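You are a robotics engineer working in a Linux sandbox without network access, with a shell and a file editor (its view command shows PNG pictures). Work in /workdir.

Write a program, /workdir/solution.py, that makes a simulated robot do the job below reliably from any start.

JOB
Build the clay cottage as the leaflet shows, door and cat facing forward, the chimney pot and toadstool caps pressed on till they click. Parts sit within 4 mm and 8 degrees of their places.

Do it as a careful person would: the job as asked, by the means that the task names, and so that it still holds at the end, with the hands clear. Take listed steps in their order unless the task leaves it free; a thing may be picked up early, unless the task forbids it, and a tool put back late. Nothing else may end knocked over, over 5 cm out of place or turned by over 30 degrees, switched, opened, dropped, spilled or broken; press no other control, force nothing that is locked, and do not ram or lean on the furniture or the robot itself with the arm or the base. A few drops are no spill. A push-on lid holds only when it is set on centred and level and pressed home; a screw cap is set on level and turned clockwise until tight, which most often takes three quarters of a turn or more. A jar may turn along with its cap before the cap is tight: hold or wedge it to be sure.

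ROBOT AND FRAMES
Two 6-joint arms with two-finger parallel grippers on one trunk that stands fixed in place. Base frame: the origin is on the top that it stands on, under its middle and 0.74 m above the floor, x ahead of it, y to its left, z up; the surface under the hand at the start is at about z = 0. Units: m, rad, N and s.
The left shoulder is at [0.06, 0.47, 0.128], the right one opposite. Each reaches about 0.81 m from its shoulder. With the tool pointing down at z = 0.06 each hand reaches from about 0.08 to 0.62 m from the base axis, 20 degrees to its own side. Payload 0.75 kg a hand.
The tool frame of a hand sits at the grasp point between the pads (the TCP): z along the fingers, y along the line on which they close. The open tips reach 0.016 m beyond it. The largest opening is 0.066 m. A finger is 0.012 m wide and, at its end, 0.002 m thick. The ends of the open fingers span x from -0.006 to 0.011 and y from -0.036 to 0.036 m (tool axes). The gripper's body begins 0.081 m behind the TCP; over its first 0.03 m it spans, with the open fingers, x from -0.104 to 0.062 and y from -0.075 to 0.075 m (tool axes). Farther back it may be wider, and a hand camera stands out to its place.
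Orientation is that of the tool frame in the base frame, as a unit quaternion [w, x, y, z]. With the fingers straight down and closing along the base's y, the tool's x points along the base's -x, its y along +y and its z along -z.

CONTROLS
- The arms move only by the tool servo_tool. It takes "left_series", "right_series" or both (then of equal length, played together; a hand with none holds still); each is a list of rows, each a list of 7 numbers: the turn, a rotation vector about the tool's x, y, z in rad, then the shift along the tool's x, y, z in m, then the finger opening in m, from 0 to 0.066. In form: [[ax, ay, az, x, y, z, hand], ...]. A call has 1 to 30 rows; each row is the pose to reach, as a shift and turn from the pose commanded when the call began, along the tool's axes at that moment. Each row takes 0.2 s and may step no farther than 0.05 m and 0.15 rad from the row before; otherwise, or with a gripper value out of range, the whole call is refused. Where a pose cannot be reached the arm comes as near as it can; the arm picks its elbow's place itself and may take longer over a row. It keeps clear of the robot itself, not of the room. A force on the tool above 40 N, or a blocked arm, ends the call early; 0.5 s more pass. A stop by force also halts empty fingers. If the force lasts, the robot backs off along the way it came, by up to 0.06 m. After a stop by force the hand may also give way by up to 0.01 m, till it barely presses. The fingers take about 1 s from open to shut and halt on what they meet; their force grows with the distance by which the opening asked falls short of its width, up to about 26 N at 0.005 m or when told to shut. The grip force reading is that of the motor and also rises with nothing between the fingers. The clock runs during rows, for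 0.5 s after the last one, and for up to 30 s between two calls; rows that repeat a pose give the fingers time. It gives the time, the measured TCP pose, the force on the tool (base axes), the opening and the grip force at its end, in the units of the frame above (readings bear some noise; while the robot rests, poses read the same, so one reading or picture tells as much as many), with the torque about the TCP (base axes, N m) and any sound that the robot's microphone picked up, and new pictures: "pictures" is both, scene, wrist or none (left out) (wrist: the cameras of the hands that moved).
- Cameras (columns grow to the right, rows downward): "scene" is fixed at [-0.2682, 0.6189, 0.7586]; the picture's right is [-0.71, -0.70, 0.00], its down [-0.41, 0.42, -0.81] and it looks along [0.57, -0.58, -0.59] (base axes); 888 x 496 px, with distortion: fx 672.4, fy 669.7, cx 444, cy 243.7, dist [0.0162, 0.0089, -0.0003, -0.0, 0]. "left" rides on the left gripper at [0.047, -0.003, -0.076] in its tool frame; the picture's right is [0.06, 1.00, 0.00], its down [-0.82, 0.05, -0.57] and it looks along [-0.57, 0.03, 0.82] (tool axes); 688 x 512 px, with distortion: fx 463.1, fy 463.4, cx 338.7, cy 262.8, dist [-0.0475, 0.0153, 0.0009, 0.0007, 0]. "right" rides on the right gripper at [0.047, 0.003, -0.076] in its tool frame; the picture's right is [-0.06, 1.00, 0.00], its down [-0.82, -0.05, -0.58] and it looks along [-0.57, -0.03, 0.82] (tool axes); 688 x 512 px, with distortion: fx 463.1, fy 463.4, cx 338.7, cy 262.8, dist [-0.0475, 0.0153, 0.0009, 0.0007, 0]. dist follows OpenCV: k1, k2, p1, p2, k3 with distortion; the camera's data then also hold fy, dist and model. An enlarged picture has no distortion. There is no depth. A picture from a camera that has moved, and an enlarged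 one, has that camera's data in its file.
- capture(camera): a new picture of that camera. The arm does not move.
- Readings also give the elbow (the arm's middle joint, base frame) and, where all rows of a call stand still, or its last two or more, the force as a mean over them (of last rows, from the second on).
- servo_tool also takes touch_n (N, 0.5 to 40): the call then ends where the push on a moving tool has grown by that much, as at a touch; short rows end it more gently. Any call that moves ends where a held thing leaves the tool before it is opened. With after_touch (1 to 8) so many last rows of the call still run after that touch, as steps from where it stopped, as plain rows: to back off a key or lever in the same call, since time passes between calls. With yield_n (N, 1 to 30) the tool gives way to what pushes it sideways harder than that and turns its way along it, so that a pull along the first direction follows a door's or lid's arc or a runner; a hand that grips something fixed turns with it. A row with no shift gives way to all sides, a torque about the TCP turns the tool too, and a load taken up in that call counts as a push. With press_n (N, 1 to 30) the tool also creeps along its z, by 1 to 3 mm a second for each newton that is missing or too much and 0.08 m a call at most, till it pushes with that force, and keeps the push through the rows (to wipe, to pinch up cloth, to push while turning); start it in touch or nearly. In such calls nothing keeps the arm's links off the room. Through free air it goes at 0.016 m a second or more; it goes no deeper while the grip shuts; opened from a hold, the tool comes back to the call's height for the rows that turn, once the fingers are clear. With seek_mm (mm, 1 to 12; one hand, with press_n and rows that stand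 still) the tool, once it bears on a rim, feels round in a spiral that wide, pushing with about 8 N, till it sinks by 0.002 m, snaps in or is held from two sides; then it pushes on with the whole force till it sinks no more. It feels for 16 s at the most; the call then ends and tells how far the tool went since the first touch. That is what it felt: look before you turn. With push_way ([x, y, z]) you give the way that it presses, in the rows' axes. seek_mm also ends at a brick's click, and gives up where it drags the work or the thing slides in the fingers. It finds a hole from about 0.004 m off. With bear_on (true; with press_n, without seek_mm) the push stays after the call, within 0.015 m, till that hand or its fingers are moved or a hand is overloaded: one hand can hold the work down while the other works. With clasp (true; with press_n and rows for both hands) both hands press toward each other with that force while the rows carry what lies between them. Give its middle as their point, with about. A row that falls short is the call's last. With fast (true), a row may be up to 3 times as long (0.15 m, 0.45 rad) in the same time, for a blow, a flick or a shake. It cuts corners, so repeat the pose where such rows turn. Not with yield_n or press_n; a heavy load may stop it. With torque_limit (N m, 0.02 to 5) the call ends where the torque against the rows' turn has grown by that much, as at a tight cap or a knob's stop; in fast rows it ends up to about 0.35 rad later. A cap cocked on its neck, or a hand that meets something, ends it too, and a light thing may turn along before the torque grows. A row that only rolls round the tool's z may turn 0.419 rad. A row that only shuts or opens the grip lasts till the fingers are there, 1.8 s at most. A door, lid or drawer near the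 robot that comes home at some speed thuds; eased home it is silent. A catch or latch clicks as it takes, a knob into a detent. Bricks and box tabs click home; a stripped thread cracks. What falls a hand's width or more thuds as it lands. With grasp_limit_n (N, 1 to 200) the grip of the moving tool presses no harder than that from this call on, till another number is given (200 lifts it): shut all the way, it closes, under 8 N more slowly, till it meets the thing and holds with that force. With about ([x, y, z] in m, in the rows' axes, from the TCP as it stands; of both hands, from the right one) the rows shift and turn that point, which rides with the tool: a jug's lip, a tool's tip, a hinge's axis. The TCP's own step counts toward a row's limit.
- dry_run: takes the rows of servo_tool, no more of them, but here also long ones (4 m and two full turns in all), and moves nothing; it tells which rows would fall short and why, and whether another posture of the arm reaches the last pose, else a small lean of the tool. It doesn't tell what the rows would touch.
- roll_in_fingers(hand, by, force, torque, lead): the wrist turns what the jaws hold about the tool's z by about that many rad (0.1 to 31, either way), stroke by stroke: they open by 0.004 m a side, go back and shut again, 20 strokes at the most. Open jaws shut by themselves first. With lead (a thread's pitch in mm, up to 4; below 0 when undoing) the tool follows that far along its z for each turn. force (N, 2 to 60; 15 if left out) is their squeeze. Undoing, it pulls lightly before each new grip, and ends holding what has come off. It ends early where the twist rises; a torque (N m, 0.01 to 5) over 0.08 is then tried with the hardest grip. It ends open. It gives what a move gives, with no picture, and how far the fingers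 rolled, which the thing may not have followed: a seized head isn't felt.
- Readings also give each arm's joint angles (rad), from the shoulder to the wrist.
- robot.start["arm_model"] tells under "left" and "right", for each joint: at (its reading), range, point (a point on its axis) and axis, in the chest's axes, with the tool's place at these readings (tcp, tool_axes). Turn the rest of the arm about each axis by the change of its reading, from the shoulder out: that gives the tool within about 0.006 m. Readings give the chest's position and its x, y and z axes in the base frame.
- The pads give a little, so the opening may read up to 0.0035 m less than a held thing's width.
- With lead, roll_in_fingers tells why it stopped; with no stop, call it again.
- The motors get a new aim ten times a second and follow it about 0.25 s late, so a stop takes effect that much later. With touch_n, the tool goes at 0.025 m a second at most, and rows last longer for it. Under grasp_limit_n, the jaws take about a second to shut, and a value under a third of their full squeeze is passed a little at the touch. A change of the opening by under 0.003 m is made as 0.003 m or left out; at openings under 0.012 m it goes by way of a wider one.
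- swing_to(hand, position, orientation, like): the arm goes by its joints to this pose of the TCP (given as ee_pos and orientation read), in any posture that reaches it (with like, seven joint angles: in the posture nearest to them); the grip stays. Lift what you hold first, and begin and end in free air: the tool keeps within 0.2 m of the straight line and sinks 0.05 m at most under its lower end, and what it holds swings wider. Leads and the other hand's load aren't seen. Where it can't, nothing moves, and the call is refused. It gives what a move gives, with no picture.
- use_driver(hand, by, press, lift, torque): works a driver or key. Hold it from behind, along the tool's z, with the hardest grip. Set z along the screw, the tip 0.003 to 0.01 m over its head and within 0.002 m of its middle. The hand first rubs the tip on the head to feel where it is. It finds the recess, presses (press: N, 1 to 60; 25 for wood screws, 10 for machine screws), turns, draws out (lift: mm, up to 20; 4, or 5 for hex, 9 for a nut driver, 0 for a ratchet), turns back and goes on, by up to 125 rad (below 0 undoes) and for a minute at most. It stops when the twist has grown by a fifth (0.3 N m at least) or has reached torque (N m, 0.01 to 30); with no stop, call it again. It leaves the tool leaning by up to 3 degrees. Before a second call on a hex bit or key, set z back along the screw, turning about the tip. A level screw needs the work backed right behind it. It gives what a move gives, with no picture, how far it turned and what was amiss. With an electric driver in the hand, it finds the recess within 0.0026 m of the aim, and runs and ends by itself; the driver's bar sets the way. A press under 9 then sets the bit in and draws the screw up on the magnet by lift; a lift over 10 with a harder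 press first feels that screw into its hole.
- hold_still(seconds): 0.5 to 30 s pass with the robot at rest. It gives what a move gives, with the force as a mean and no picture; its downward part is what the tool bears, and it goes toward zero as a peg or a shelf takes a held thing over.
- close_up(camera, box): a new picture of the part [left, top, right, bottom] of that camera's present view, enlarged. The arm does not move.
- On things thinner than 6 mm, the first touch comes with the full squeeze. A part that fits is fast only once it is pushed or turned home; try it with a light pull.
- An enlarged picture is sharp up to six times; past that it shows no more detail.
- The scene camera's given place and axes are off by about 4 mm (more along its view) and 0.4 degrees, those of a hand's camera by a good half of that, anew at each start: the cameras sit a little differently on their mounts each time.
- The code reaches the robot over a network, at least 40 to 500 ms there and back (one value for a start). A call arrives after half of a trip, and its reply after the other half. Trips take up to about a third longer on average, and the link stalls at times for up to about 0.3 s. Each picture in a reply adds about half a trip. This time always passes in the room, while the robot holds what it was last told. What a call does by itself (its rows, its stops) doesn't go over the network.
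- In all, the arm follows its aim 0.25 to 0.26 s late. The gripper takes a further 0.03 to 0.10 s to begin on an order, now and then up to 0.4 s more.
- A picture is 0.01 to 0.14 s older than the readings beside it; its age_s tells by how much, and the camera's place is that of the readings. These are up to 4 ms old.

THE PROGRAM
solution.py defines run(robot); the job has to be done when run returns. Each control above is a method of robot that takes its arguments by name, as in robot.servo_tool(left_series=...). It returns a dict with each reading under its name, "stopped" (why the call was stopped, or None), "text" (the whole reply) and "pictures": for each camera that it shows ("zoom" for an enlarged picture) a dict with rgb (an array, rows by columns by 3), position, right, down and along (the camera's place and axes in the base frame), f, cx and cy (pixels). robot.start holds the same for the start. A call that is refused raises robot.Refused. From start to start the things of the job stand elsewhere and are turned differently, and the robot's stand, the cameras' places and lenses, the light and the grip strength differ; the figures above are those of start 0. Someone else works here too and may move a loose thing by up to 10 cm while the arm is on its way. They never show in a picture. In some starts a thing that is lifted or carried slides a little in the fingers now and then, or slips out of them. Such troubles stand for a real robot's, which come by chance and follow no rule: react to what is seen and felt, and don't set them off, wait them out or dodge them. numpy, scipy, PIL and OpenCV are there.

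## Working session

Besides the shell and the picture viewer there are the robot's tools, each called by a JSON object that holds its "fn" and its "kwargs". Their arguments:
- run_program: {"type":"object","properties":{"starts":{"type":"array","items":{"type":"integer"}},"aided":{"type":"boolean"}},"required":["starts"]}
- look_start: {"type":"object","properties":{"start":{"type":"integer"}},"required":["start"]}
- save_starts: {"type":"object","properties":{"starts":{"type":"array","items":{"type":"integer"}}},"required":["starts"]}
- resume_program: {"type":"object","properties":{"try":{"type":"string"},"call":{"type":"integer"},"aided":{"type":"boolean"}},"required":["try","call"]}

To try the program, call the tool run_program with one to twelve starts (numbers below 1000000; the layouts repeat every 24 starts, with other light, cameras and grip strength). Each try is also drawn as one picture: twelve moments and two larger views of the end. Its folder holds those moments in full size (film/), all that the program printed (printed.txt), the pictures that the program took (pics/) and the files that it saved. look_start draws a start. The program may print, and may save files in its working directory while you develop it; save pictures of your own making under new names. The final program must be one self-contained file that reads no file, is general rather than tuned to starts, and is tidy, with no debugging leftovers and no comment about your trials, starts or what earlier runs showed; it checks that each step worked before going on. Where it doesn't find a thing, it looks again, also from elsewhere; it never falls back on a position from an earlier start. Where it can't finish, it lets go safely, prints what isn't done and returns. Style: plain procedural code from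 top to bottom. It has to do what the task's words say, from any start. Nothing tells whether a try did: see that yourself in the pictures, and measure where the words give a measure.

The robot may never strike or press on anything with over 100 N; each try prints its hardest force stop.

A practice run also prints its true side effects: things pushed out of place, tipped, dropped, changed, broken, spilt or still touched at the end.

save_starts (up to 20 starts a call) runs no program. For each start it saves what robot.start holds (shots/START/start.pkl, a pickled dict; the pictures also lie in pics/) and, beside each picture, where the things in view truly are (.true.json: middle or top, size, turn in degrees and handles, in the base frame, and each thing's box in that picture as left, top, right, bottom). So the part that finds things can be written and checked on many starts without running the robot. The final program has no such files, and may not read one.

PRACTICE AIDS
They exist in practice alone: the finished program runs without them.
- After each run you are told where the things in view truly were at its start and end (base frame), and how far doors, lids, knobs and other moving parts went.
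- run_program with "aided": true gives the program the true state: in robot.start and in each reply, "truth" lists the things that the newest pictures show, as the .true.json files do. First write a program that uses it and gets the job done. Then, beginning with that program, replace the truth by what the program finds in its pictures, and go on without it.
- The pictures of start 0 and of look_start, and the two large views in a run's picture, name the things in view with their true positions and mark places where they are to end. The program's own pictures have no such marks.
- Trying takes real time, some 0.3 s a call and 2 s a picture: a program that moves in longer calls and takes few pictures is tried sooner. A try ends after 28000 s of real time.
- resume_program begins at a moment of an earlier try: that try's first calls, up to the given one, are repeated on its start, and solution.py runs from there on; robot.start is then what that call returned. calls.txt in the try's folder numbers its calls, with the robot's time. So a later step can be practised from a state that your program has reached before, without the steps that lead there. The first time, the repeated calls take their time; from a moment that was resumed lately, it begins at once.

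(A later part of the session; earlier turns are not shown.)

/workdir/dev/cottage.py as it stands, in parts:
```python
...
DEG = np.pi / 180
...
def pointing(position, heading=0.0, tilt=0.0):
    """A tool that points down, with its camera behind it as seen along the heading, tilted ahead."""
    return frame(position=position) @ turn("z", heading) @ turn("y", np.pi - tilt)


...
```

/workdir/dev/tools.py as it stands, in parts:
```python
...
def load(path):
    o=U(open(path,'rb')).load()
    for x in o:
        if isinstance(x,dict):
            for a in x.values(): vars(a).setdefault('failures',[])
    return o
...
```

View /tmp/ends0.jpg

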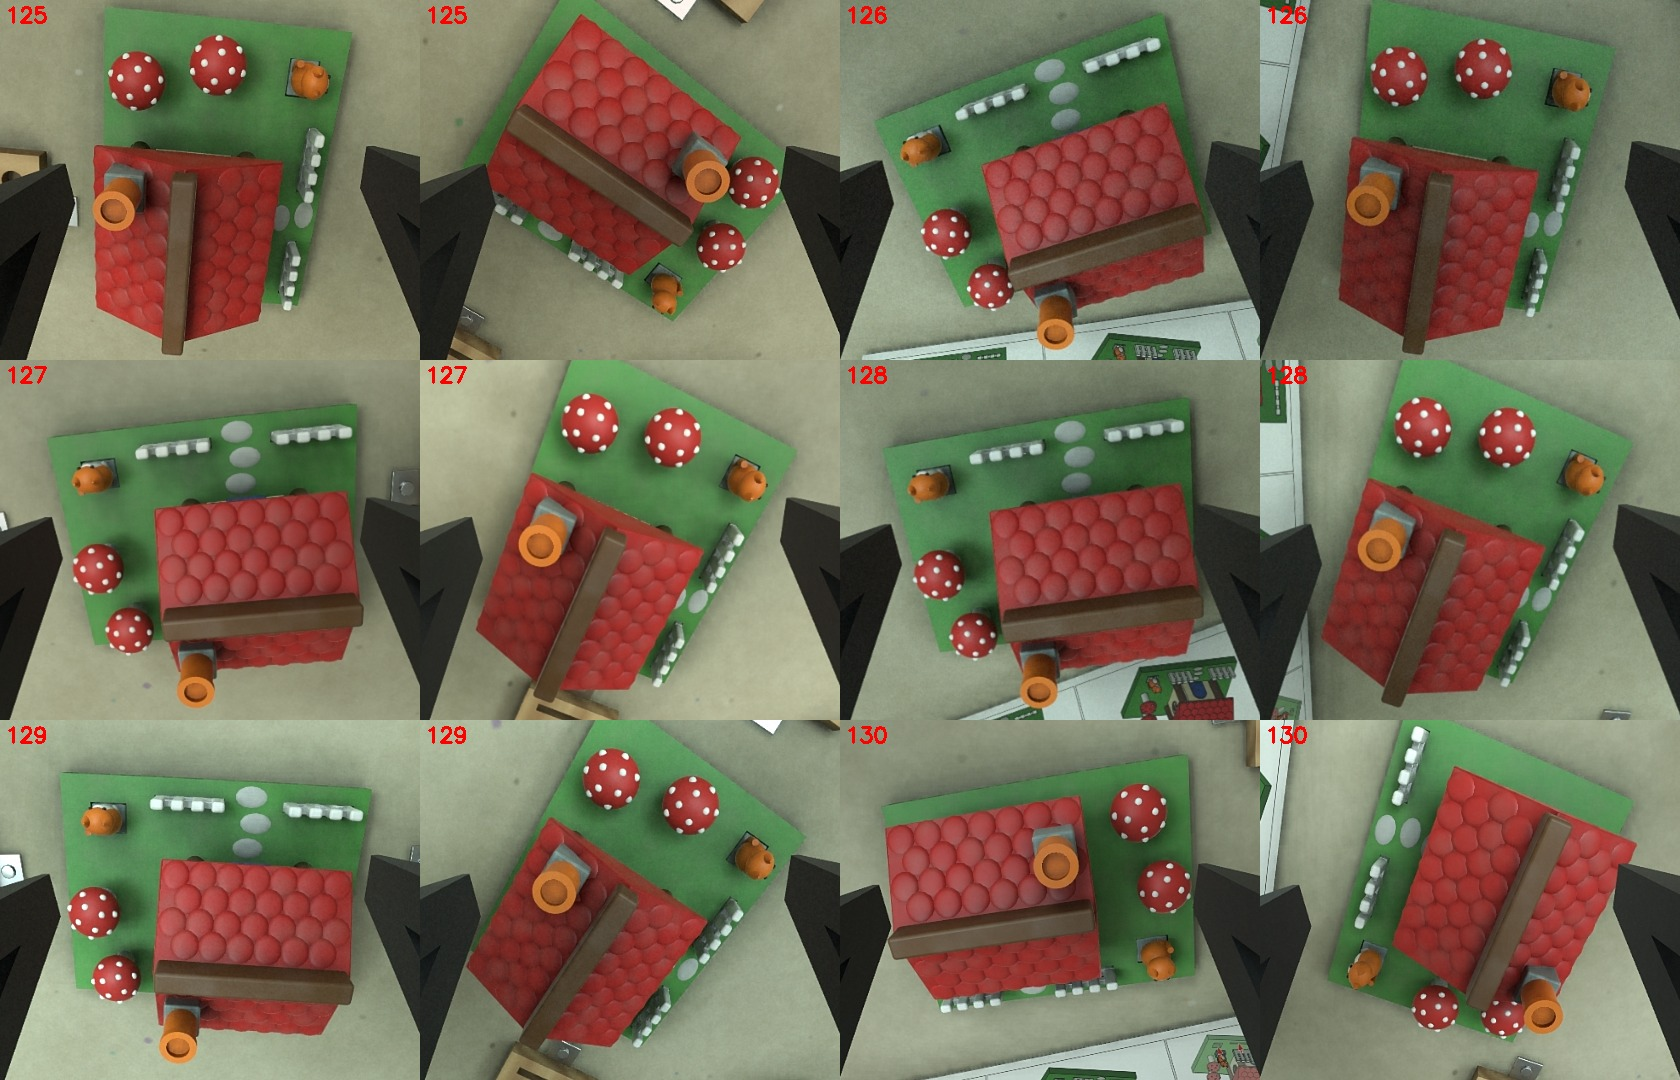

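View /tmp/ends1.jpg

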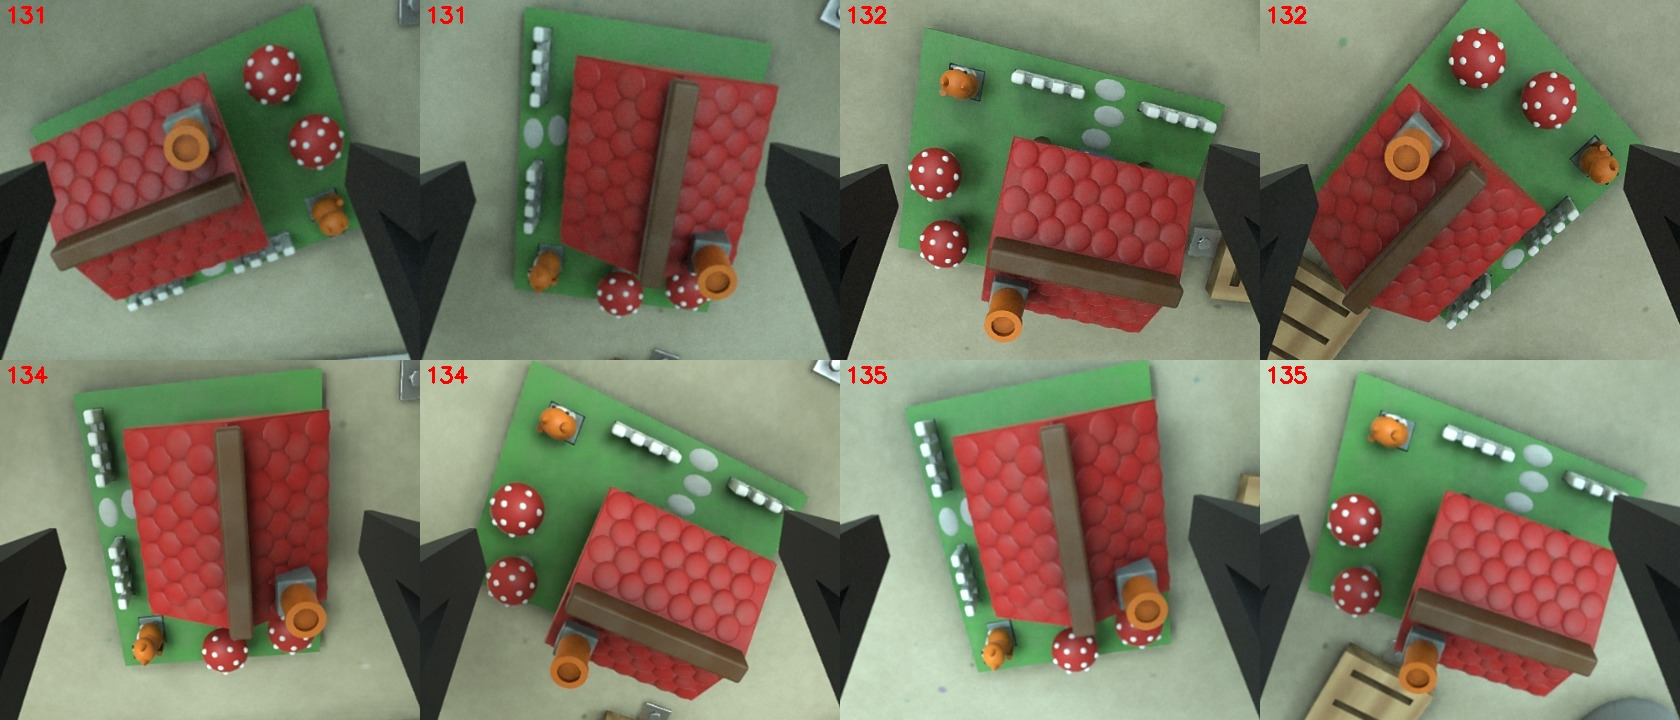

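View /tmp/mids.jpg

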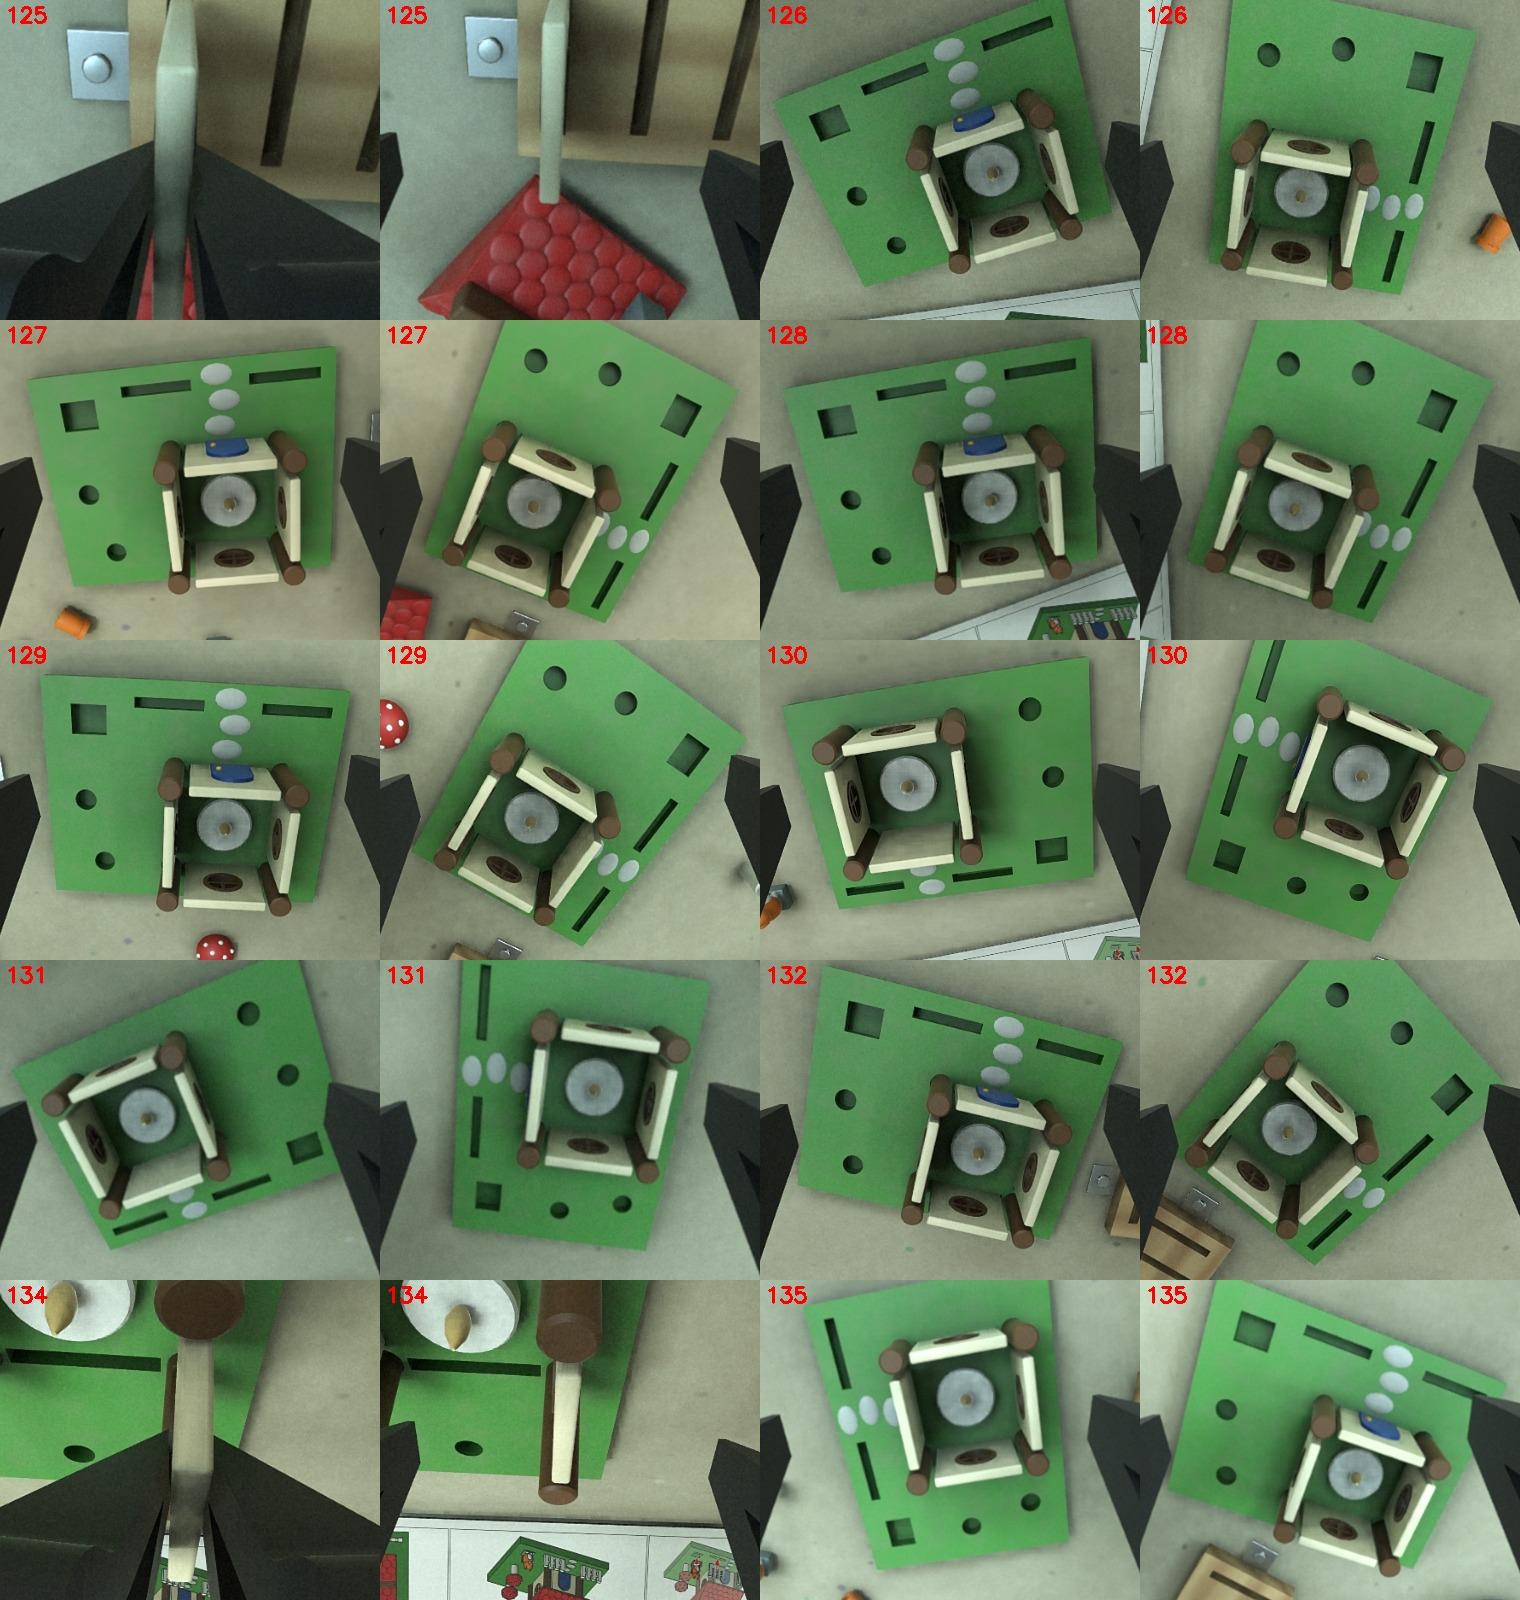

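```bash
cd /workdir; cat dev/mids.py | head -20; python3 - <<'E'
import glob,os,cv2,numpy as np,json
rows=[]
for s in (125,134):
    fs=sorted(glob.glob('runs/063_start%d/pics/*_right.png'%s)+glob.glob('runs/063_start%d/pics/*_left.png'%s),key=lambda f:int(os.path.basename(f).split('_')[0]))[16:]
    hi=[f for f in fs if json.load(open(f[:-4]+'.json'))['position'][2]>.28]
    def green(f): im=cv2.imread(f).astype(int); return ((im[...,1]>im[...,2]*1.4)&(im[...,1]>im[...,0]*1.4)).mean()
    hi=[f for f in hi if green(f)>.08][:4]; print(hi)
    rows.append(np.hstack([cv2.imread(f)[20:400,130:560] for f in (hi+hi)[:4]]))
cv2.imwrite('/tmp/m2.jpg',np.vstack(rows))
E
for s in 128 129 130 131 134; do tail -1 runs/063_start$s/calls.txt; done
cat > dev/probe.py <<'E'
import sys; sys.path.insert(0,'/workdir/dev')
from cottage import *
def run(robot):
    seen={}
    def take(r):
        for t in r.get('truth') or []: seen[(t['name'],tuple(np.round(t['centre'],4)))]=t
    take(robot.capture(camera='scene'))
    lawn=np.array([k[1] for k in seen if 'lawn' in k[0]][0])
    for d in (-1,1):
        tool=pointing(lawn+[0,0,.2],np.arctan2(lawn[1]+.47,lawn[0]-.06)+d*.8,-10*DEG)
        try: robot.swing_to(hand='right',position=tool[:3,3].tolist(),orientation=np.roll(Rotation.from_matrix(tool[:3,:3]).as_quat(),1).tolist())
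        except robot.Refused: continue
        take(robot.capture(camera='right'))
    for k in sorted(seen):
        if any(w in k[0] for w in('cap','fence','pot')): print(k[0],[float(x) for x in k[1]])
E
cp dev/probe.py solution.py
```

```text
import sys,glob,os,cv2,numpy as np
runs=sorted(glob.glob('/workdir/runs/%s_start*'%sys.argv[1])); tiles=[]
for d in runs:
    fs=sorted(glob.glob(d+'/pics/*.png'),key=lambda f:int(os.path.basename(f).split('_')[0]))
    for k in range(55,len(fs)):
        im=cv2.imread(fs[k])[60:300,230:450].astype(float)
        if ((im[...,2]>1.9*im[...,1])&(im[...,2]>70)).mean()>.3: break
    for f in fs[k-2:k]:
        im=cv2.imread(f)[30:350,150:530].copy(); cv2.putText(im,d.split('start')[1],(5,22),0,.7,(0,0,255),2); tiles.append(im)
tiles+=[np.zeros_like(tiles[0])]*(-len(tiles)%4)
cv2.imwrite('/tmp/mids.jpg',np.vstack([np.hstack(tiles[i:i+4]) for i in range(0,len(tiles),4)]),[1,92])
['runs/063_start125/pics/431_right.png', 'runs/063_start125/pics/433_right.png', 'runs/063_start125/pics/544_right.png', 'runs/063_start125/pics/798_right.png']
['runs/063_start134/pics/309_right.png', 'runs/063_start134/pics/352_right.png', 'runs/063_start134/pics/490_right.png', 'runs/063_start134/pics/492_right.png']
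746 1135.5 s swing_to
741 1326.6 s swing_to
883 1517.4 s swing_to
877 1407.5 s swing_to
897 1483.2 s swing_to
```

View /tmp/m2.jpg

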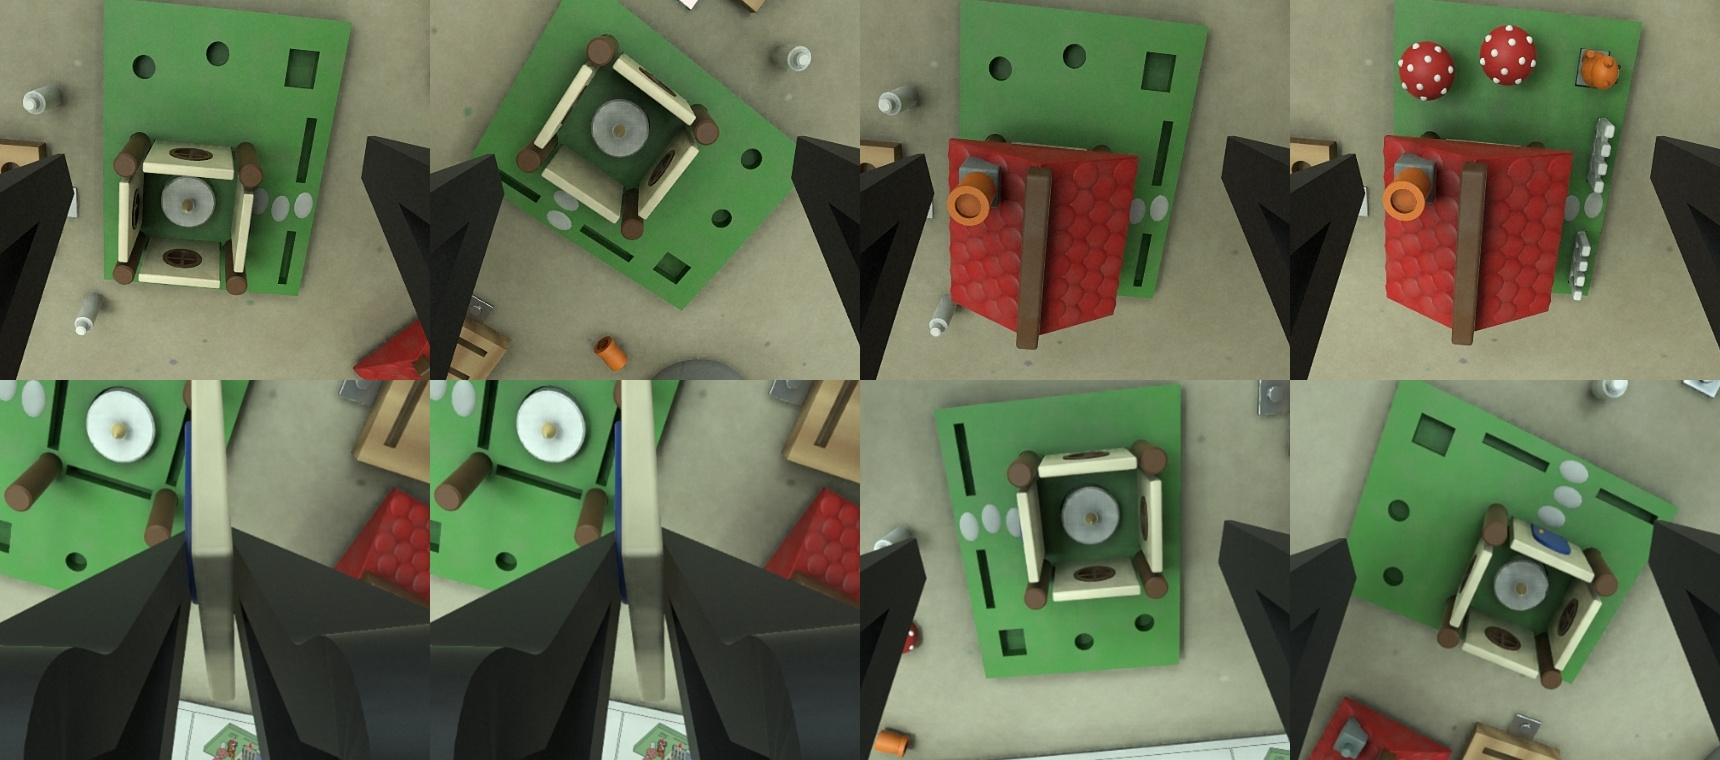

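{"fn": "resume_program", "kwargs": {"try": "063_start134", "call": 897, "aided": true}}

```text
start 134: the program ran to its end; ended at 1489 s after 5 calls; force stops 0; side effects: none; picture: runs/064_start134/film.png
truly, at the start (base frame, m): cottage lawn middle [0.298, -0.113, 0.008], turned -2.0 degrees; battery tea light middle [0.055, 0.26, 0.018], turned -64.0 degrees; blue door wall middle [0.215, 0.054, 0.039], turned 0.0 degrees; window wall middle [0.215, 0.089, 0.039], turned 0.0 degrees; window wall middle [0.215, 0.123, 0.039], turned 0.0 degrees; window wall middle [0.215, 0.157, 0.039], turned 0.0 degrees; corner log middle [0.196, -0.296, 0.039], turned -90.0 degrees; corner log middle [0.196, -0.34, 0.039], turned -90.0 degrees; corner log middle [0.244, -0.296, 0.039], turned -90.0 degrees; cottage roof middle [0.325, 0.115, 0.028], turned -100.0 degrees; toadstool stem middle [0.322, -0.317, 0.023], turned -131.0 degrees; toadstool stem middle [0.276, -0.233, 0.023], turned 179.0 degrees; picket fence middle [0.215, 0.225, 0.024], turned 0.0 degrees; picket fence middle [0.215, 0.191, 0.024], turned 0.0 degrees; cat figure middle [0.339, -0.417, 0.026], turned 52.0 degrees; chimney pot middle [0.454, -0.291, 0.009], turned -114.0 degrees
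truly, at the end (base frame, m): cottage lawn middle [0.298, -0.113, 0.008], turned -2.0 degrees; window wall middle [0.237, -0.096, 0.039], turned -92.0 degrees; corner log middle [0.238, -0.06, 0.039], turned -47.0 degrees; cottage roof middle [0.273, -0.097, 0.094], turned -2.0 degrees; toadstool stem middle [0.36, -0.065, 0.028], turned -161.0 degrees; picket fence middle [0.312, -0.176, 0.024], turned -2.0 degrees; picket fence middle [0.23, -0.173, 0.024], turned -2.0 degrees; cat figure middle [0.364, -0.166, 0.031], turned -1.0 degrees; chimney pot middle [0.31, -0.068, 0.12], turned 88.0 degrees; toadstool cap middle [0.36, -0.065, 0.052], turned -4.0 degrees; toadstool cap middle [0.37, -0.111, 0.052], turned 149.0 degrees; orange t-shirt middle [0.288, 0.585, 0.022], its own corners (two of the hem, then the upper outer ends) [[0.338, 0.609, 0.003], [0.284, 0.579, 0.002], [0.255, 0.647, 0.001], [0.332, 0.47, 0.002]], the middle of its top edge [0.243, 0.55, 0.002], 22% lying open; clay cottage leaflet middle [0.583, -0.098, 0.133], turned -90.0 degrees
chimney pot [0.31, -0.068, 0.12]
picket fence [0.23, -0.173, 0.024]
picket fence [0.312, -0.176, 0.024]
toadstool cap [0.36, -0.065, 0.052]
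toadstool cap [0.37, -0.111, 0.052]
```

{"fn": "resume_program", "kwargs": {"try": "063_start131", "call": 877, "aided": true}}

```text
start 131: the program ran to its end; ended at 1412 s after 5 calls; force stops 0; side effects: none; picture: runs/065_start131/film.png
truly, at the start (base frame, m): cottage lawn middle [0.305, -0.116, 0.008], turned 104.0 degrees; battery tea light middle [0.054, 0.264, 0.018], turned 78.0 degrees; blue door wall middle [0.215, 0.054, 0.039], turned 0.0 degrees; window wall middle [0.215, 0.089, 0.039], turned 0.0 degrees; window wall middle [0.215, 0.123, 0.039], turned 0.0 degrees; window wall middle [0.215, 0.157, 0.039], turned 0.0 degrees; corner log middle [0.196, -0.296, 0.039], turned -90.0 degrees; corner log middle [0.196, -0.34, 0.039], turned -90.0 degrees; corner log middle [0.244, -0.296, 0.039], turned -90.0 degrees; corner log middle [0.244, -0.34, 0.039], turned -90.0 degrees; cottage roof middle [0.399, 0.154, 0.028], turned 178.0 degrees; toadstool stem middle [0.327, -0.357, 0.023], turned 135.0 degrees; toadstool stem middle [0.158, -0.2, 0.023], turned 3.0 degrees; picket fence middle [0.215, 0.225, 0.024], turned 0.0 degrees; picket fence middle [0.215, 0.191, 0.024], turned 0.0 degrees; cat figure middle [0.404, -0.499, 0.026], turned 160.0 degrees
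truly, at the end (base frame, m): cottage lawn middle [0.305, -0.116, 0.008], turned 104.0 degrees; window wall middle [0.261, -0.152, 0.039], turned -76.0 degrees; window wall middle [0.288, -0.109, 0.039], turned 14.0 degrees; corner log middle [0.27, -0.188, 0.039], turned -46.0 degrees; corner log middle [0.253, -0.118, 0.039], turned -61.0 degrees; corner log middle [0.322, -0.1, 0.039], turned -121.0 degrees; cottage roof middle [0.296, -0.145, 0.094], turned 104.0 degrees; toadstool stem middle [0.242, -0.07, 0.028], turned -51.0 degrees; toadstool stem middle [0.283, -0.047, 0.028], turned -50.0 degrees; picket fence middle [0.361, -0.084, 0.024], turned 104.0 degrees; picket fence middle [0.382, -0.164, 0.024], turned 104.0 degrees; cat figure middle [0.337, -0.038, 0.031], turned 105.0 degrees; chimney pot middle [0.259, -0.117, 0.12], turned -179.0 degrees; toadstool cap middle [0.242, -0.07, 0.052], turned 79.0 degrees; toadstool cap middle [0.283, -0.047, 0.052], turned -99.0 degrees; orange t-shirt middle [0.288, 0.585, 0.022], its own corners (two of the hem, then the upper outer ends) [[0.338, 0.608, 0.003], [0.284, 0.579, 0.002], [0.256, 0.647, 0.001], [0.332, 0.47, 0.002]], the middle of its top edge [0.243, 0.55, 0.002], 22% lying open
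chimney pot [0.259, -0.117, 0.12]
picket fence [0.361, -0.084, 0.024]
picket fence [0.382, -0.164, 0.024]
toadstool cap [0.242, -0.07, 0.052]
toadstool cap [0.283, -0.047, 0.052]
```

{"fn": "resume_program", "kwargs": {"try": "063_start130", "call": 883, "aided": true}}

```text
start 130: the program ran to its end; ended at 1522 s after 5 calls; force stops 0; side effects: none; picture: runs/066_start130/film.png
truly, at the start (base frame, m): cottage lawn middle [0.317, -0.099, 0.008], turned 90.0 degrees; battery tea light middle [0.108, 0.156, 0.018], turned 131.0 degrees; blue door wall middle [0.215, 0.054, 0.039], turned 0.0 degrees; window wall middle [0.215, 0.089, 0.039], turned 0.0 degrees; window wall middle [0.215, 0.123, 0.039], turned 0.0 degrees; window wall middle [0.215, 0.157, 0.039], turned 0.0 degrees; corner log middle [0.196, -0.296, 0.039], turned -90.0 degrees; corner log middle [0.196, -0.34, 0.039], turned -90.0 degrees; corner log middle [0.244, -0.296, 0.039], turned -90.0 degrees; corner log middle [0.244, -0.34, 0.039], turned -90.0 degrees; cottage roof middle [0.366, 0.199, 0.028], turned 112.0 degrees; toadstool stem middle [0.131, -0.154, 0.023], turned 32.0 degrees; toadstool stem middle [0.319, -0.293, 0.023], turned 64.0 degrees; picket fence middle [0.215, 0.225, 0.024], turned 0.0 degrees; picket fence middle [0.215, 0.191, 0.024], turned 0.0 degrees; cat figure middle [0.381, -0.249, 0.026], turned -89.0 degrees
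truly, at the end (base frame, m): cottage lawn middle [0.317, -0.099, 0.008], turned 90.0 degrees; window wall middle [0.267, -0.124, 0.039], turned -90.0 degrees; window wall middle [0.302, -0.089, 0.039], turned 0.0 degrees; corner log middle [0.266, -0.16, 0.039], turned -60.0 degrees; corner log middle [0.266, -0.088, 0.039], turned -80.0 degrees; corner log middle [0.338, -0.088, 0.039], turned -120.0 degrees; cottage roof middle [0.302, -0.125, 0.094], turned 90.0 degrees; toadstool stem middle [0.267, -0.039, 0.028], turned -5.0 degrees; toadstool stem middle [0.313, -0.027, 0.028], turned -121.0 degrees; picket fence middle [0.38, -0.083, 0.024], turned 90.0 degrees; picket fence middle [0.38, -0.165, 0.024], turned 90.0 degrees; cat figure middle [0.368, -0.032, 0.031], turned 90.0 degrees; chimney pot middle [0.272, -0.088, 0.12], turned -176.0 degrees; toadstool cap middle [0.313, -0.027, 0.052], turned -89.0 degrees; toadstool cap middle [0.267, -0.039, 0.052], turned 8.0 degrees; clay cottage leaflet middle [0.552, -0.118, 0.133], turned -85.0 degrees
chimney pot [0.272, -0.088, 0.12]
picket fence [0.38, -0.165, 0.024]
picket fence [0.38, -0.083, 0.024]
toadstool cap [0.267, -0.039, 0.052]
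toadstool cap [0.313, -0.027, 0.052]
```

{"fn": "resume_program", "kwargs": {"try": "063_start129", "call": 741, "aided": true}}

```text
start 129: the program ran to its end; ended at 1332 s after 5 calls; force stops 0; side effects: none; picture: runs/067_start129/film.png
truly, at the start (base frame, m): cottage lawn middle [0.237, -0.121, 0.008], turned -93.0 degrees; battery tea light middle [0.402, -0.168, 0.018], turned -164.0 degrees; blue door wall middle [0.215, 0.054, 0.039], turned 0.0 degrees; window wall middle [0.215, 0.089, 0.039], turned 0.0 degrees; window wall middle [0.215, 0.123, 0.039], turned 0.0 degrees; window wall middle [0.215, 0.157, 0.039], turned 0.0 degrees; corner log middle [0.196, -0.296, 0.039], turned -90.0 degrees; corner log middle [0.196, -0.34, 0.039], turned -90.0 degrees; corner log middle [0.244, -0.296, 0.039], turned -90.0 degrees; corner log middle [0.244, -0.34, 0.039], turned -90.0 degrees; cottage roof middle [0.375, 0.126, 0.028], turned 174.0 degrees; toadstool stem middle [0.087, -0.138, 0.023], turned 104.0 degrees; toadstool stem middle [0.334, -0.301, 0.023], turned -84.0 degrees; picket fence middle [0.215, 0.225, 0.024], turned 0.0 degrees; picket fence middle [0.215, 0.191, 0.024], turned 0.0 degrees; cat figure middle [0.405, -0.353, 0.026], turned -109.0 degrees
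truly, at the end (base frame, m): cottage lawn middle [0.237, -0.121, 0.008], turned -93.0 degrees; blue door wall middle [0.216, -0.094, 0.039], turned -93.0 degrees; window wall middle [0.254, -0.061, 0.039], turned -3.0 degrees; corner log middle [0.29, -0.063, 0.039], turned -48.0 degrees; corner log middle [0.219, -0.059, 0.039], turned -150.0 degrees; corner log middle [0.215, -0.131, 0.039], turned -123.0 degrees; cottage roof middle [0.253, -0.097, 0.094], turned -94.0 degrees; picket fence middle [0.174, -0.133, 0.024], turned -93.0 degrees; picket fence middle [0.178, -0.052, 0.024], turned -93.0 degrees; cat figure middle [0.183, -0.186, 0.031], turned -93.0 degrees; chimney pot middle [0.281, -0.135, 0.12], turned -48.0 degrees; toadstool cap middle [0.237, -0.193, 0.052], turned -163.0 degrees; orange t-shirt middle [0.288, 0.585, 0.022], its own corners (two of the hem, then the upper outer ends) [[0.338, 0.609, 0.003], [0.284, 0.579, 0.002], [0.255, 0.647, 0.001], [0.332, 0.47, 0.002]], the middle of its top edge [0.243, 0.55, 0.002], 22% lying open; clay cottage leaflet middle [0.577, -0.078, 0.133], turned -88.0 degrees
chimney pot [0.281, -0.135, 0.12]
picket fence [0.174, -0.133, 0.024]
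picket fence [0.178, -0.052, 0.024]
toadstool cap [0.237, -0.193, 0.052]
toadstool cap [0.283, -0.183, 0.052]
```

{"fn": "resume_program", "kwargs": {"try": "063_start128", "call": 746, "aided": true}}

```text
start 128: the program ran to its end; ended at 1139 s after 5 calls; force stops 0; side effects: none; picture: runs/068_start128/film.png
truly, at the start (base frame, m): cottage lawn middle [0.36, -0.224, 0.008], turned -105.0 degrees; battery tea light middle [0.333, 0.141, 0.018], turned 165.0 degrees; blue door wall middle [0.215, -0.046, 0.039], turned 0.0 degrees; window wall middle [0.215, -0.011, 0.039], turned 0.0 degrees; window wall middle [0.215, 0.023, 0.039], turned 0.0 degrees; window wall middle [0.215, 0.057, 0.039], turned 0.0 degrees; corner log middle [0.196, -0.396, 0.039], turned -90.0 degrees; corner log middle [0.196, -0.44, 0.039], turned -90.0 degrees; corner log middle [0.244, -0.396, 0.039], turned -90.0 degrees; corner log middle [0.244, -0.44, 0.039], turned -90.0 degrees; cottage roof middle [0.348, 0.02, 0.028], turned -58.0 degrees; toadstool stem middle [0.302, -0.367, 0.023], turned 109.0 degrees; toadstool stem middle [0.187, -0.269, 0.023], turned -140.0 degrees; picket fence middle [0.215, 0.125, 0.024], turned 0.0 degrees; picket fence middle [0.215, 0.091, 0.024], turned 0.0 degrees; cat figure middle [0.13, -0.236, 0.026], turned 128.0 degrees
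truly, at the end (base frame, m): cottage lawn middle [0.36, -0.224, 0.008], turned -105.0 degrees; blue door wall middle [0.345, -0.194, 0.039], turned -105.0 degrees; window wall middle [0.39, -0.169, 0.039], turned -15.0 degrees; corner log middle [0.425, -0.178, 0.039], turned -46.0 degrees; corner log middle [0.356, -0.159, 0.039], turned 60.0 degrees; corner log middle [0.337, -0.229, 0.039], turned 30.0 degrees; cottage roof middle [0.381, -0.204, 0.094], turned -105.0 degrees; toadstool stem middle [0.345, -0.294, 0.028], turned -149.0 degrees; picket fence middle [0.296, -0.223, 0.024], turned -105.0 degrees; picket fence middle [0.317, -0.144, 0.024], turned -105.0 degrees; cat figure middle [0.294, -0.276, 0.031], turned -105.0 degrees; chimney pot middle [0.401, -0.247, 0.12], turned -90.0 degrees; toadstool cap middle [0.345, -0.294, 0.052], turned 146.0 degrees; toadstool cap middle [0.393, -0.294, 0.052], turned 83.0 degrees; orange t-shirt middle [0.288, 0.485, 0.022], its own corners (two of the hem, then the upper outer ends) [[0.338, 0.508, 0.003], [0.284, 0.479, 0.002], [0.256, 0.547, 0.001], [0.332, 0.37, 0.002]], the middle of its top edge [0.243, 0.45, 0.002], 22% lying open; clay cottage leaflet middle [0.574, -0.205, 0.133], turned -90.0 degrees
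chimney pot [0.401, -0.247, 0.12]
picket fence [0.296, -0.223, 0.024]
picket fence [0.317, -0.144, 0.024]
toadstool cap [0.345, -0.294, 0.052]
toadstool cap [0.393, -0.294, 0.052]
```

```bash
cd /workdir; cp dev/cottage_063.py solution.py; cmp solution.py runs/063_start125/solution.py && echo "solution.py is the file that ran in the ten tries"
```

```text
solution.py is the file that ran in the ten tries
```

```bash
cd /workdir && cmp solution.py dev/cottage_063.py && echo same && python3 -m py_compile solution.py && echo compiles && wc -l solution.py && grep -nE "open\(|pickle|np\.load|imread|imwrite|truth" solution.py | head
```

```text
same
compiles
2069 solution.py
```

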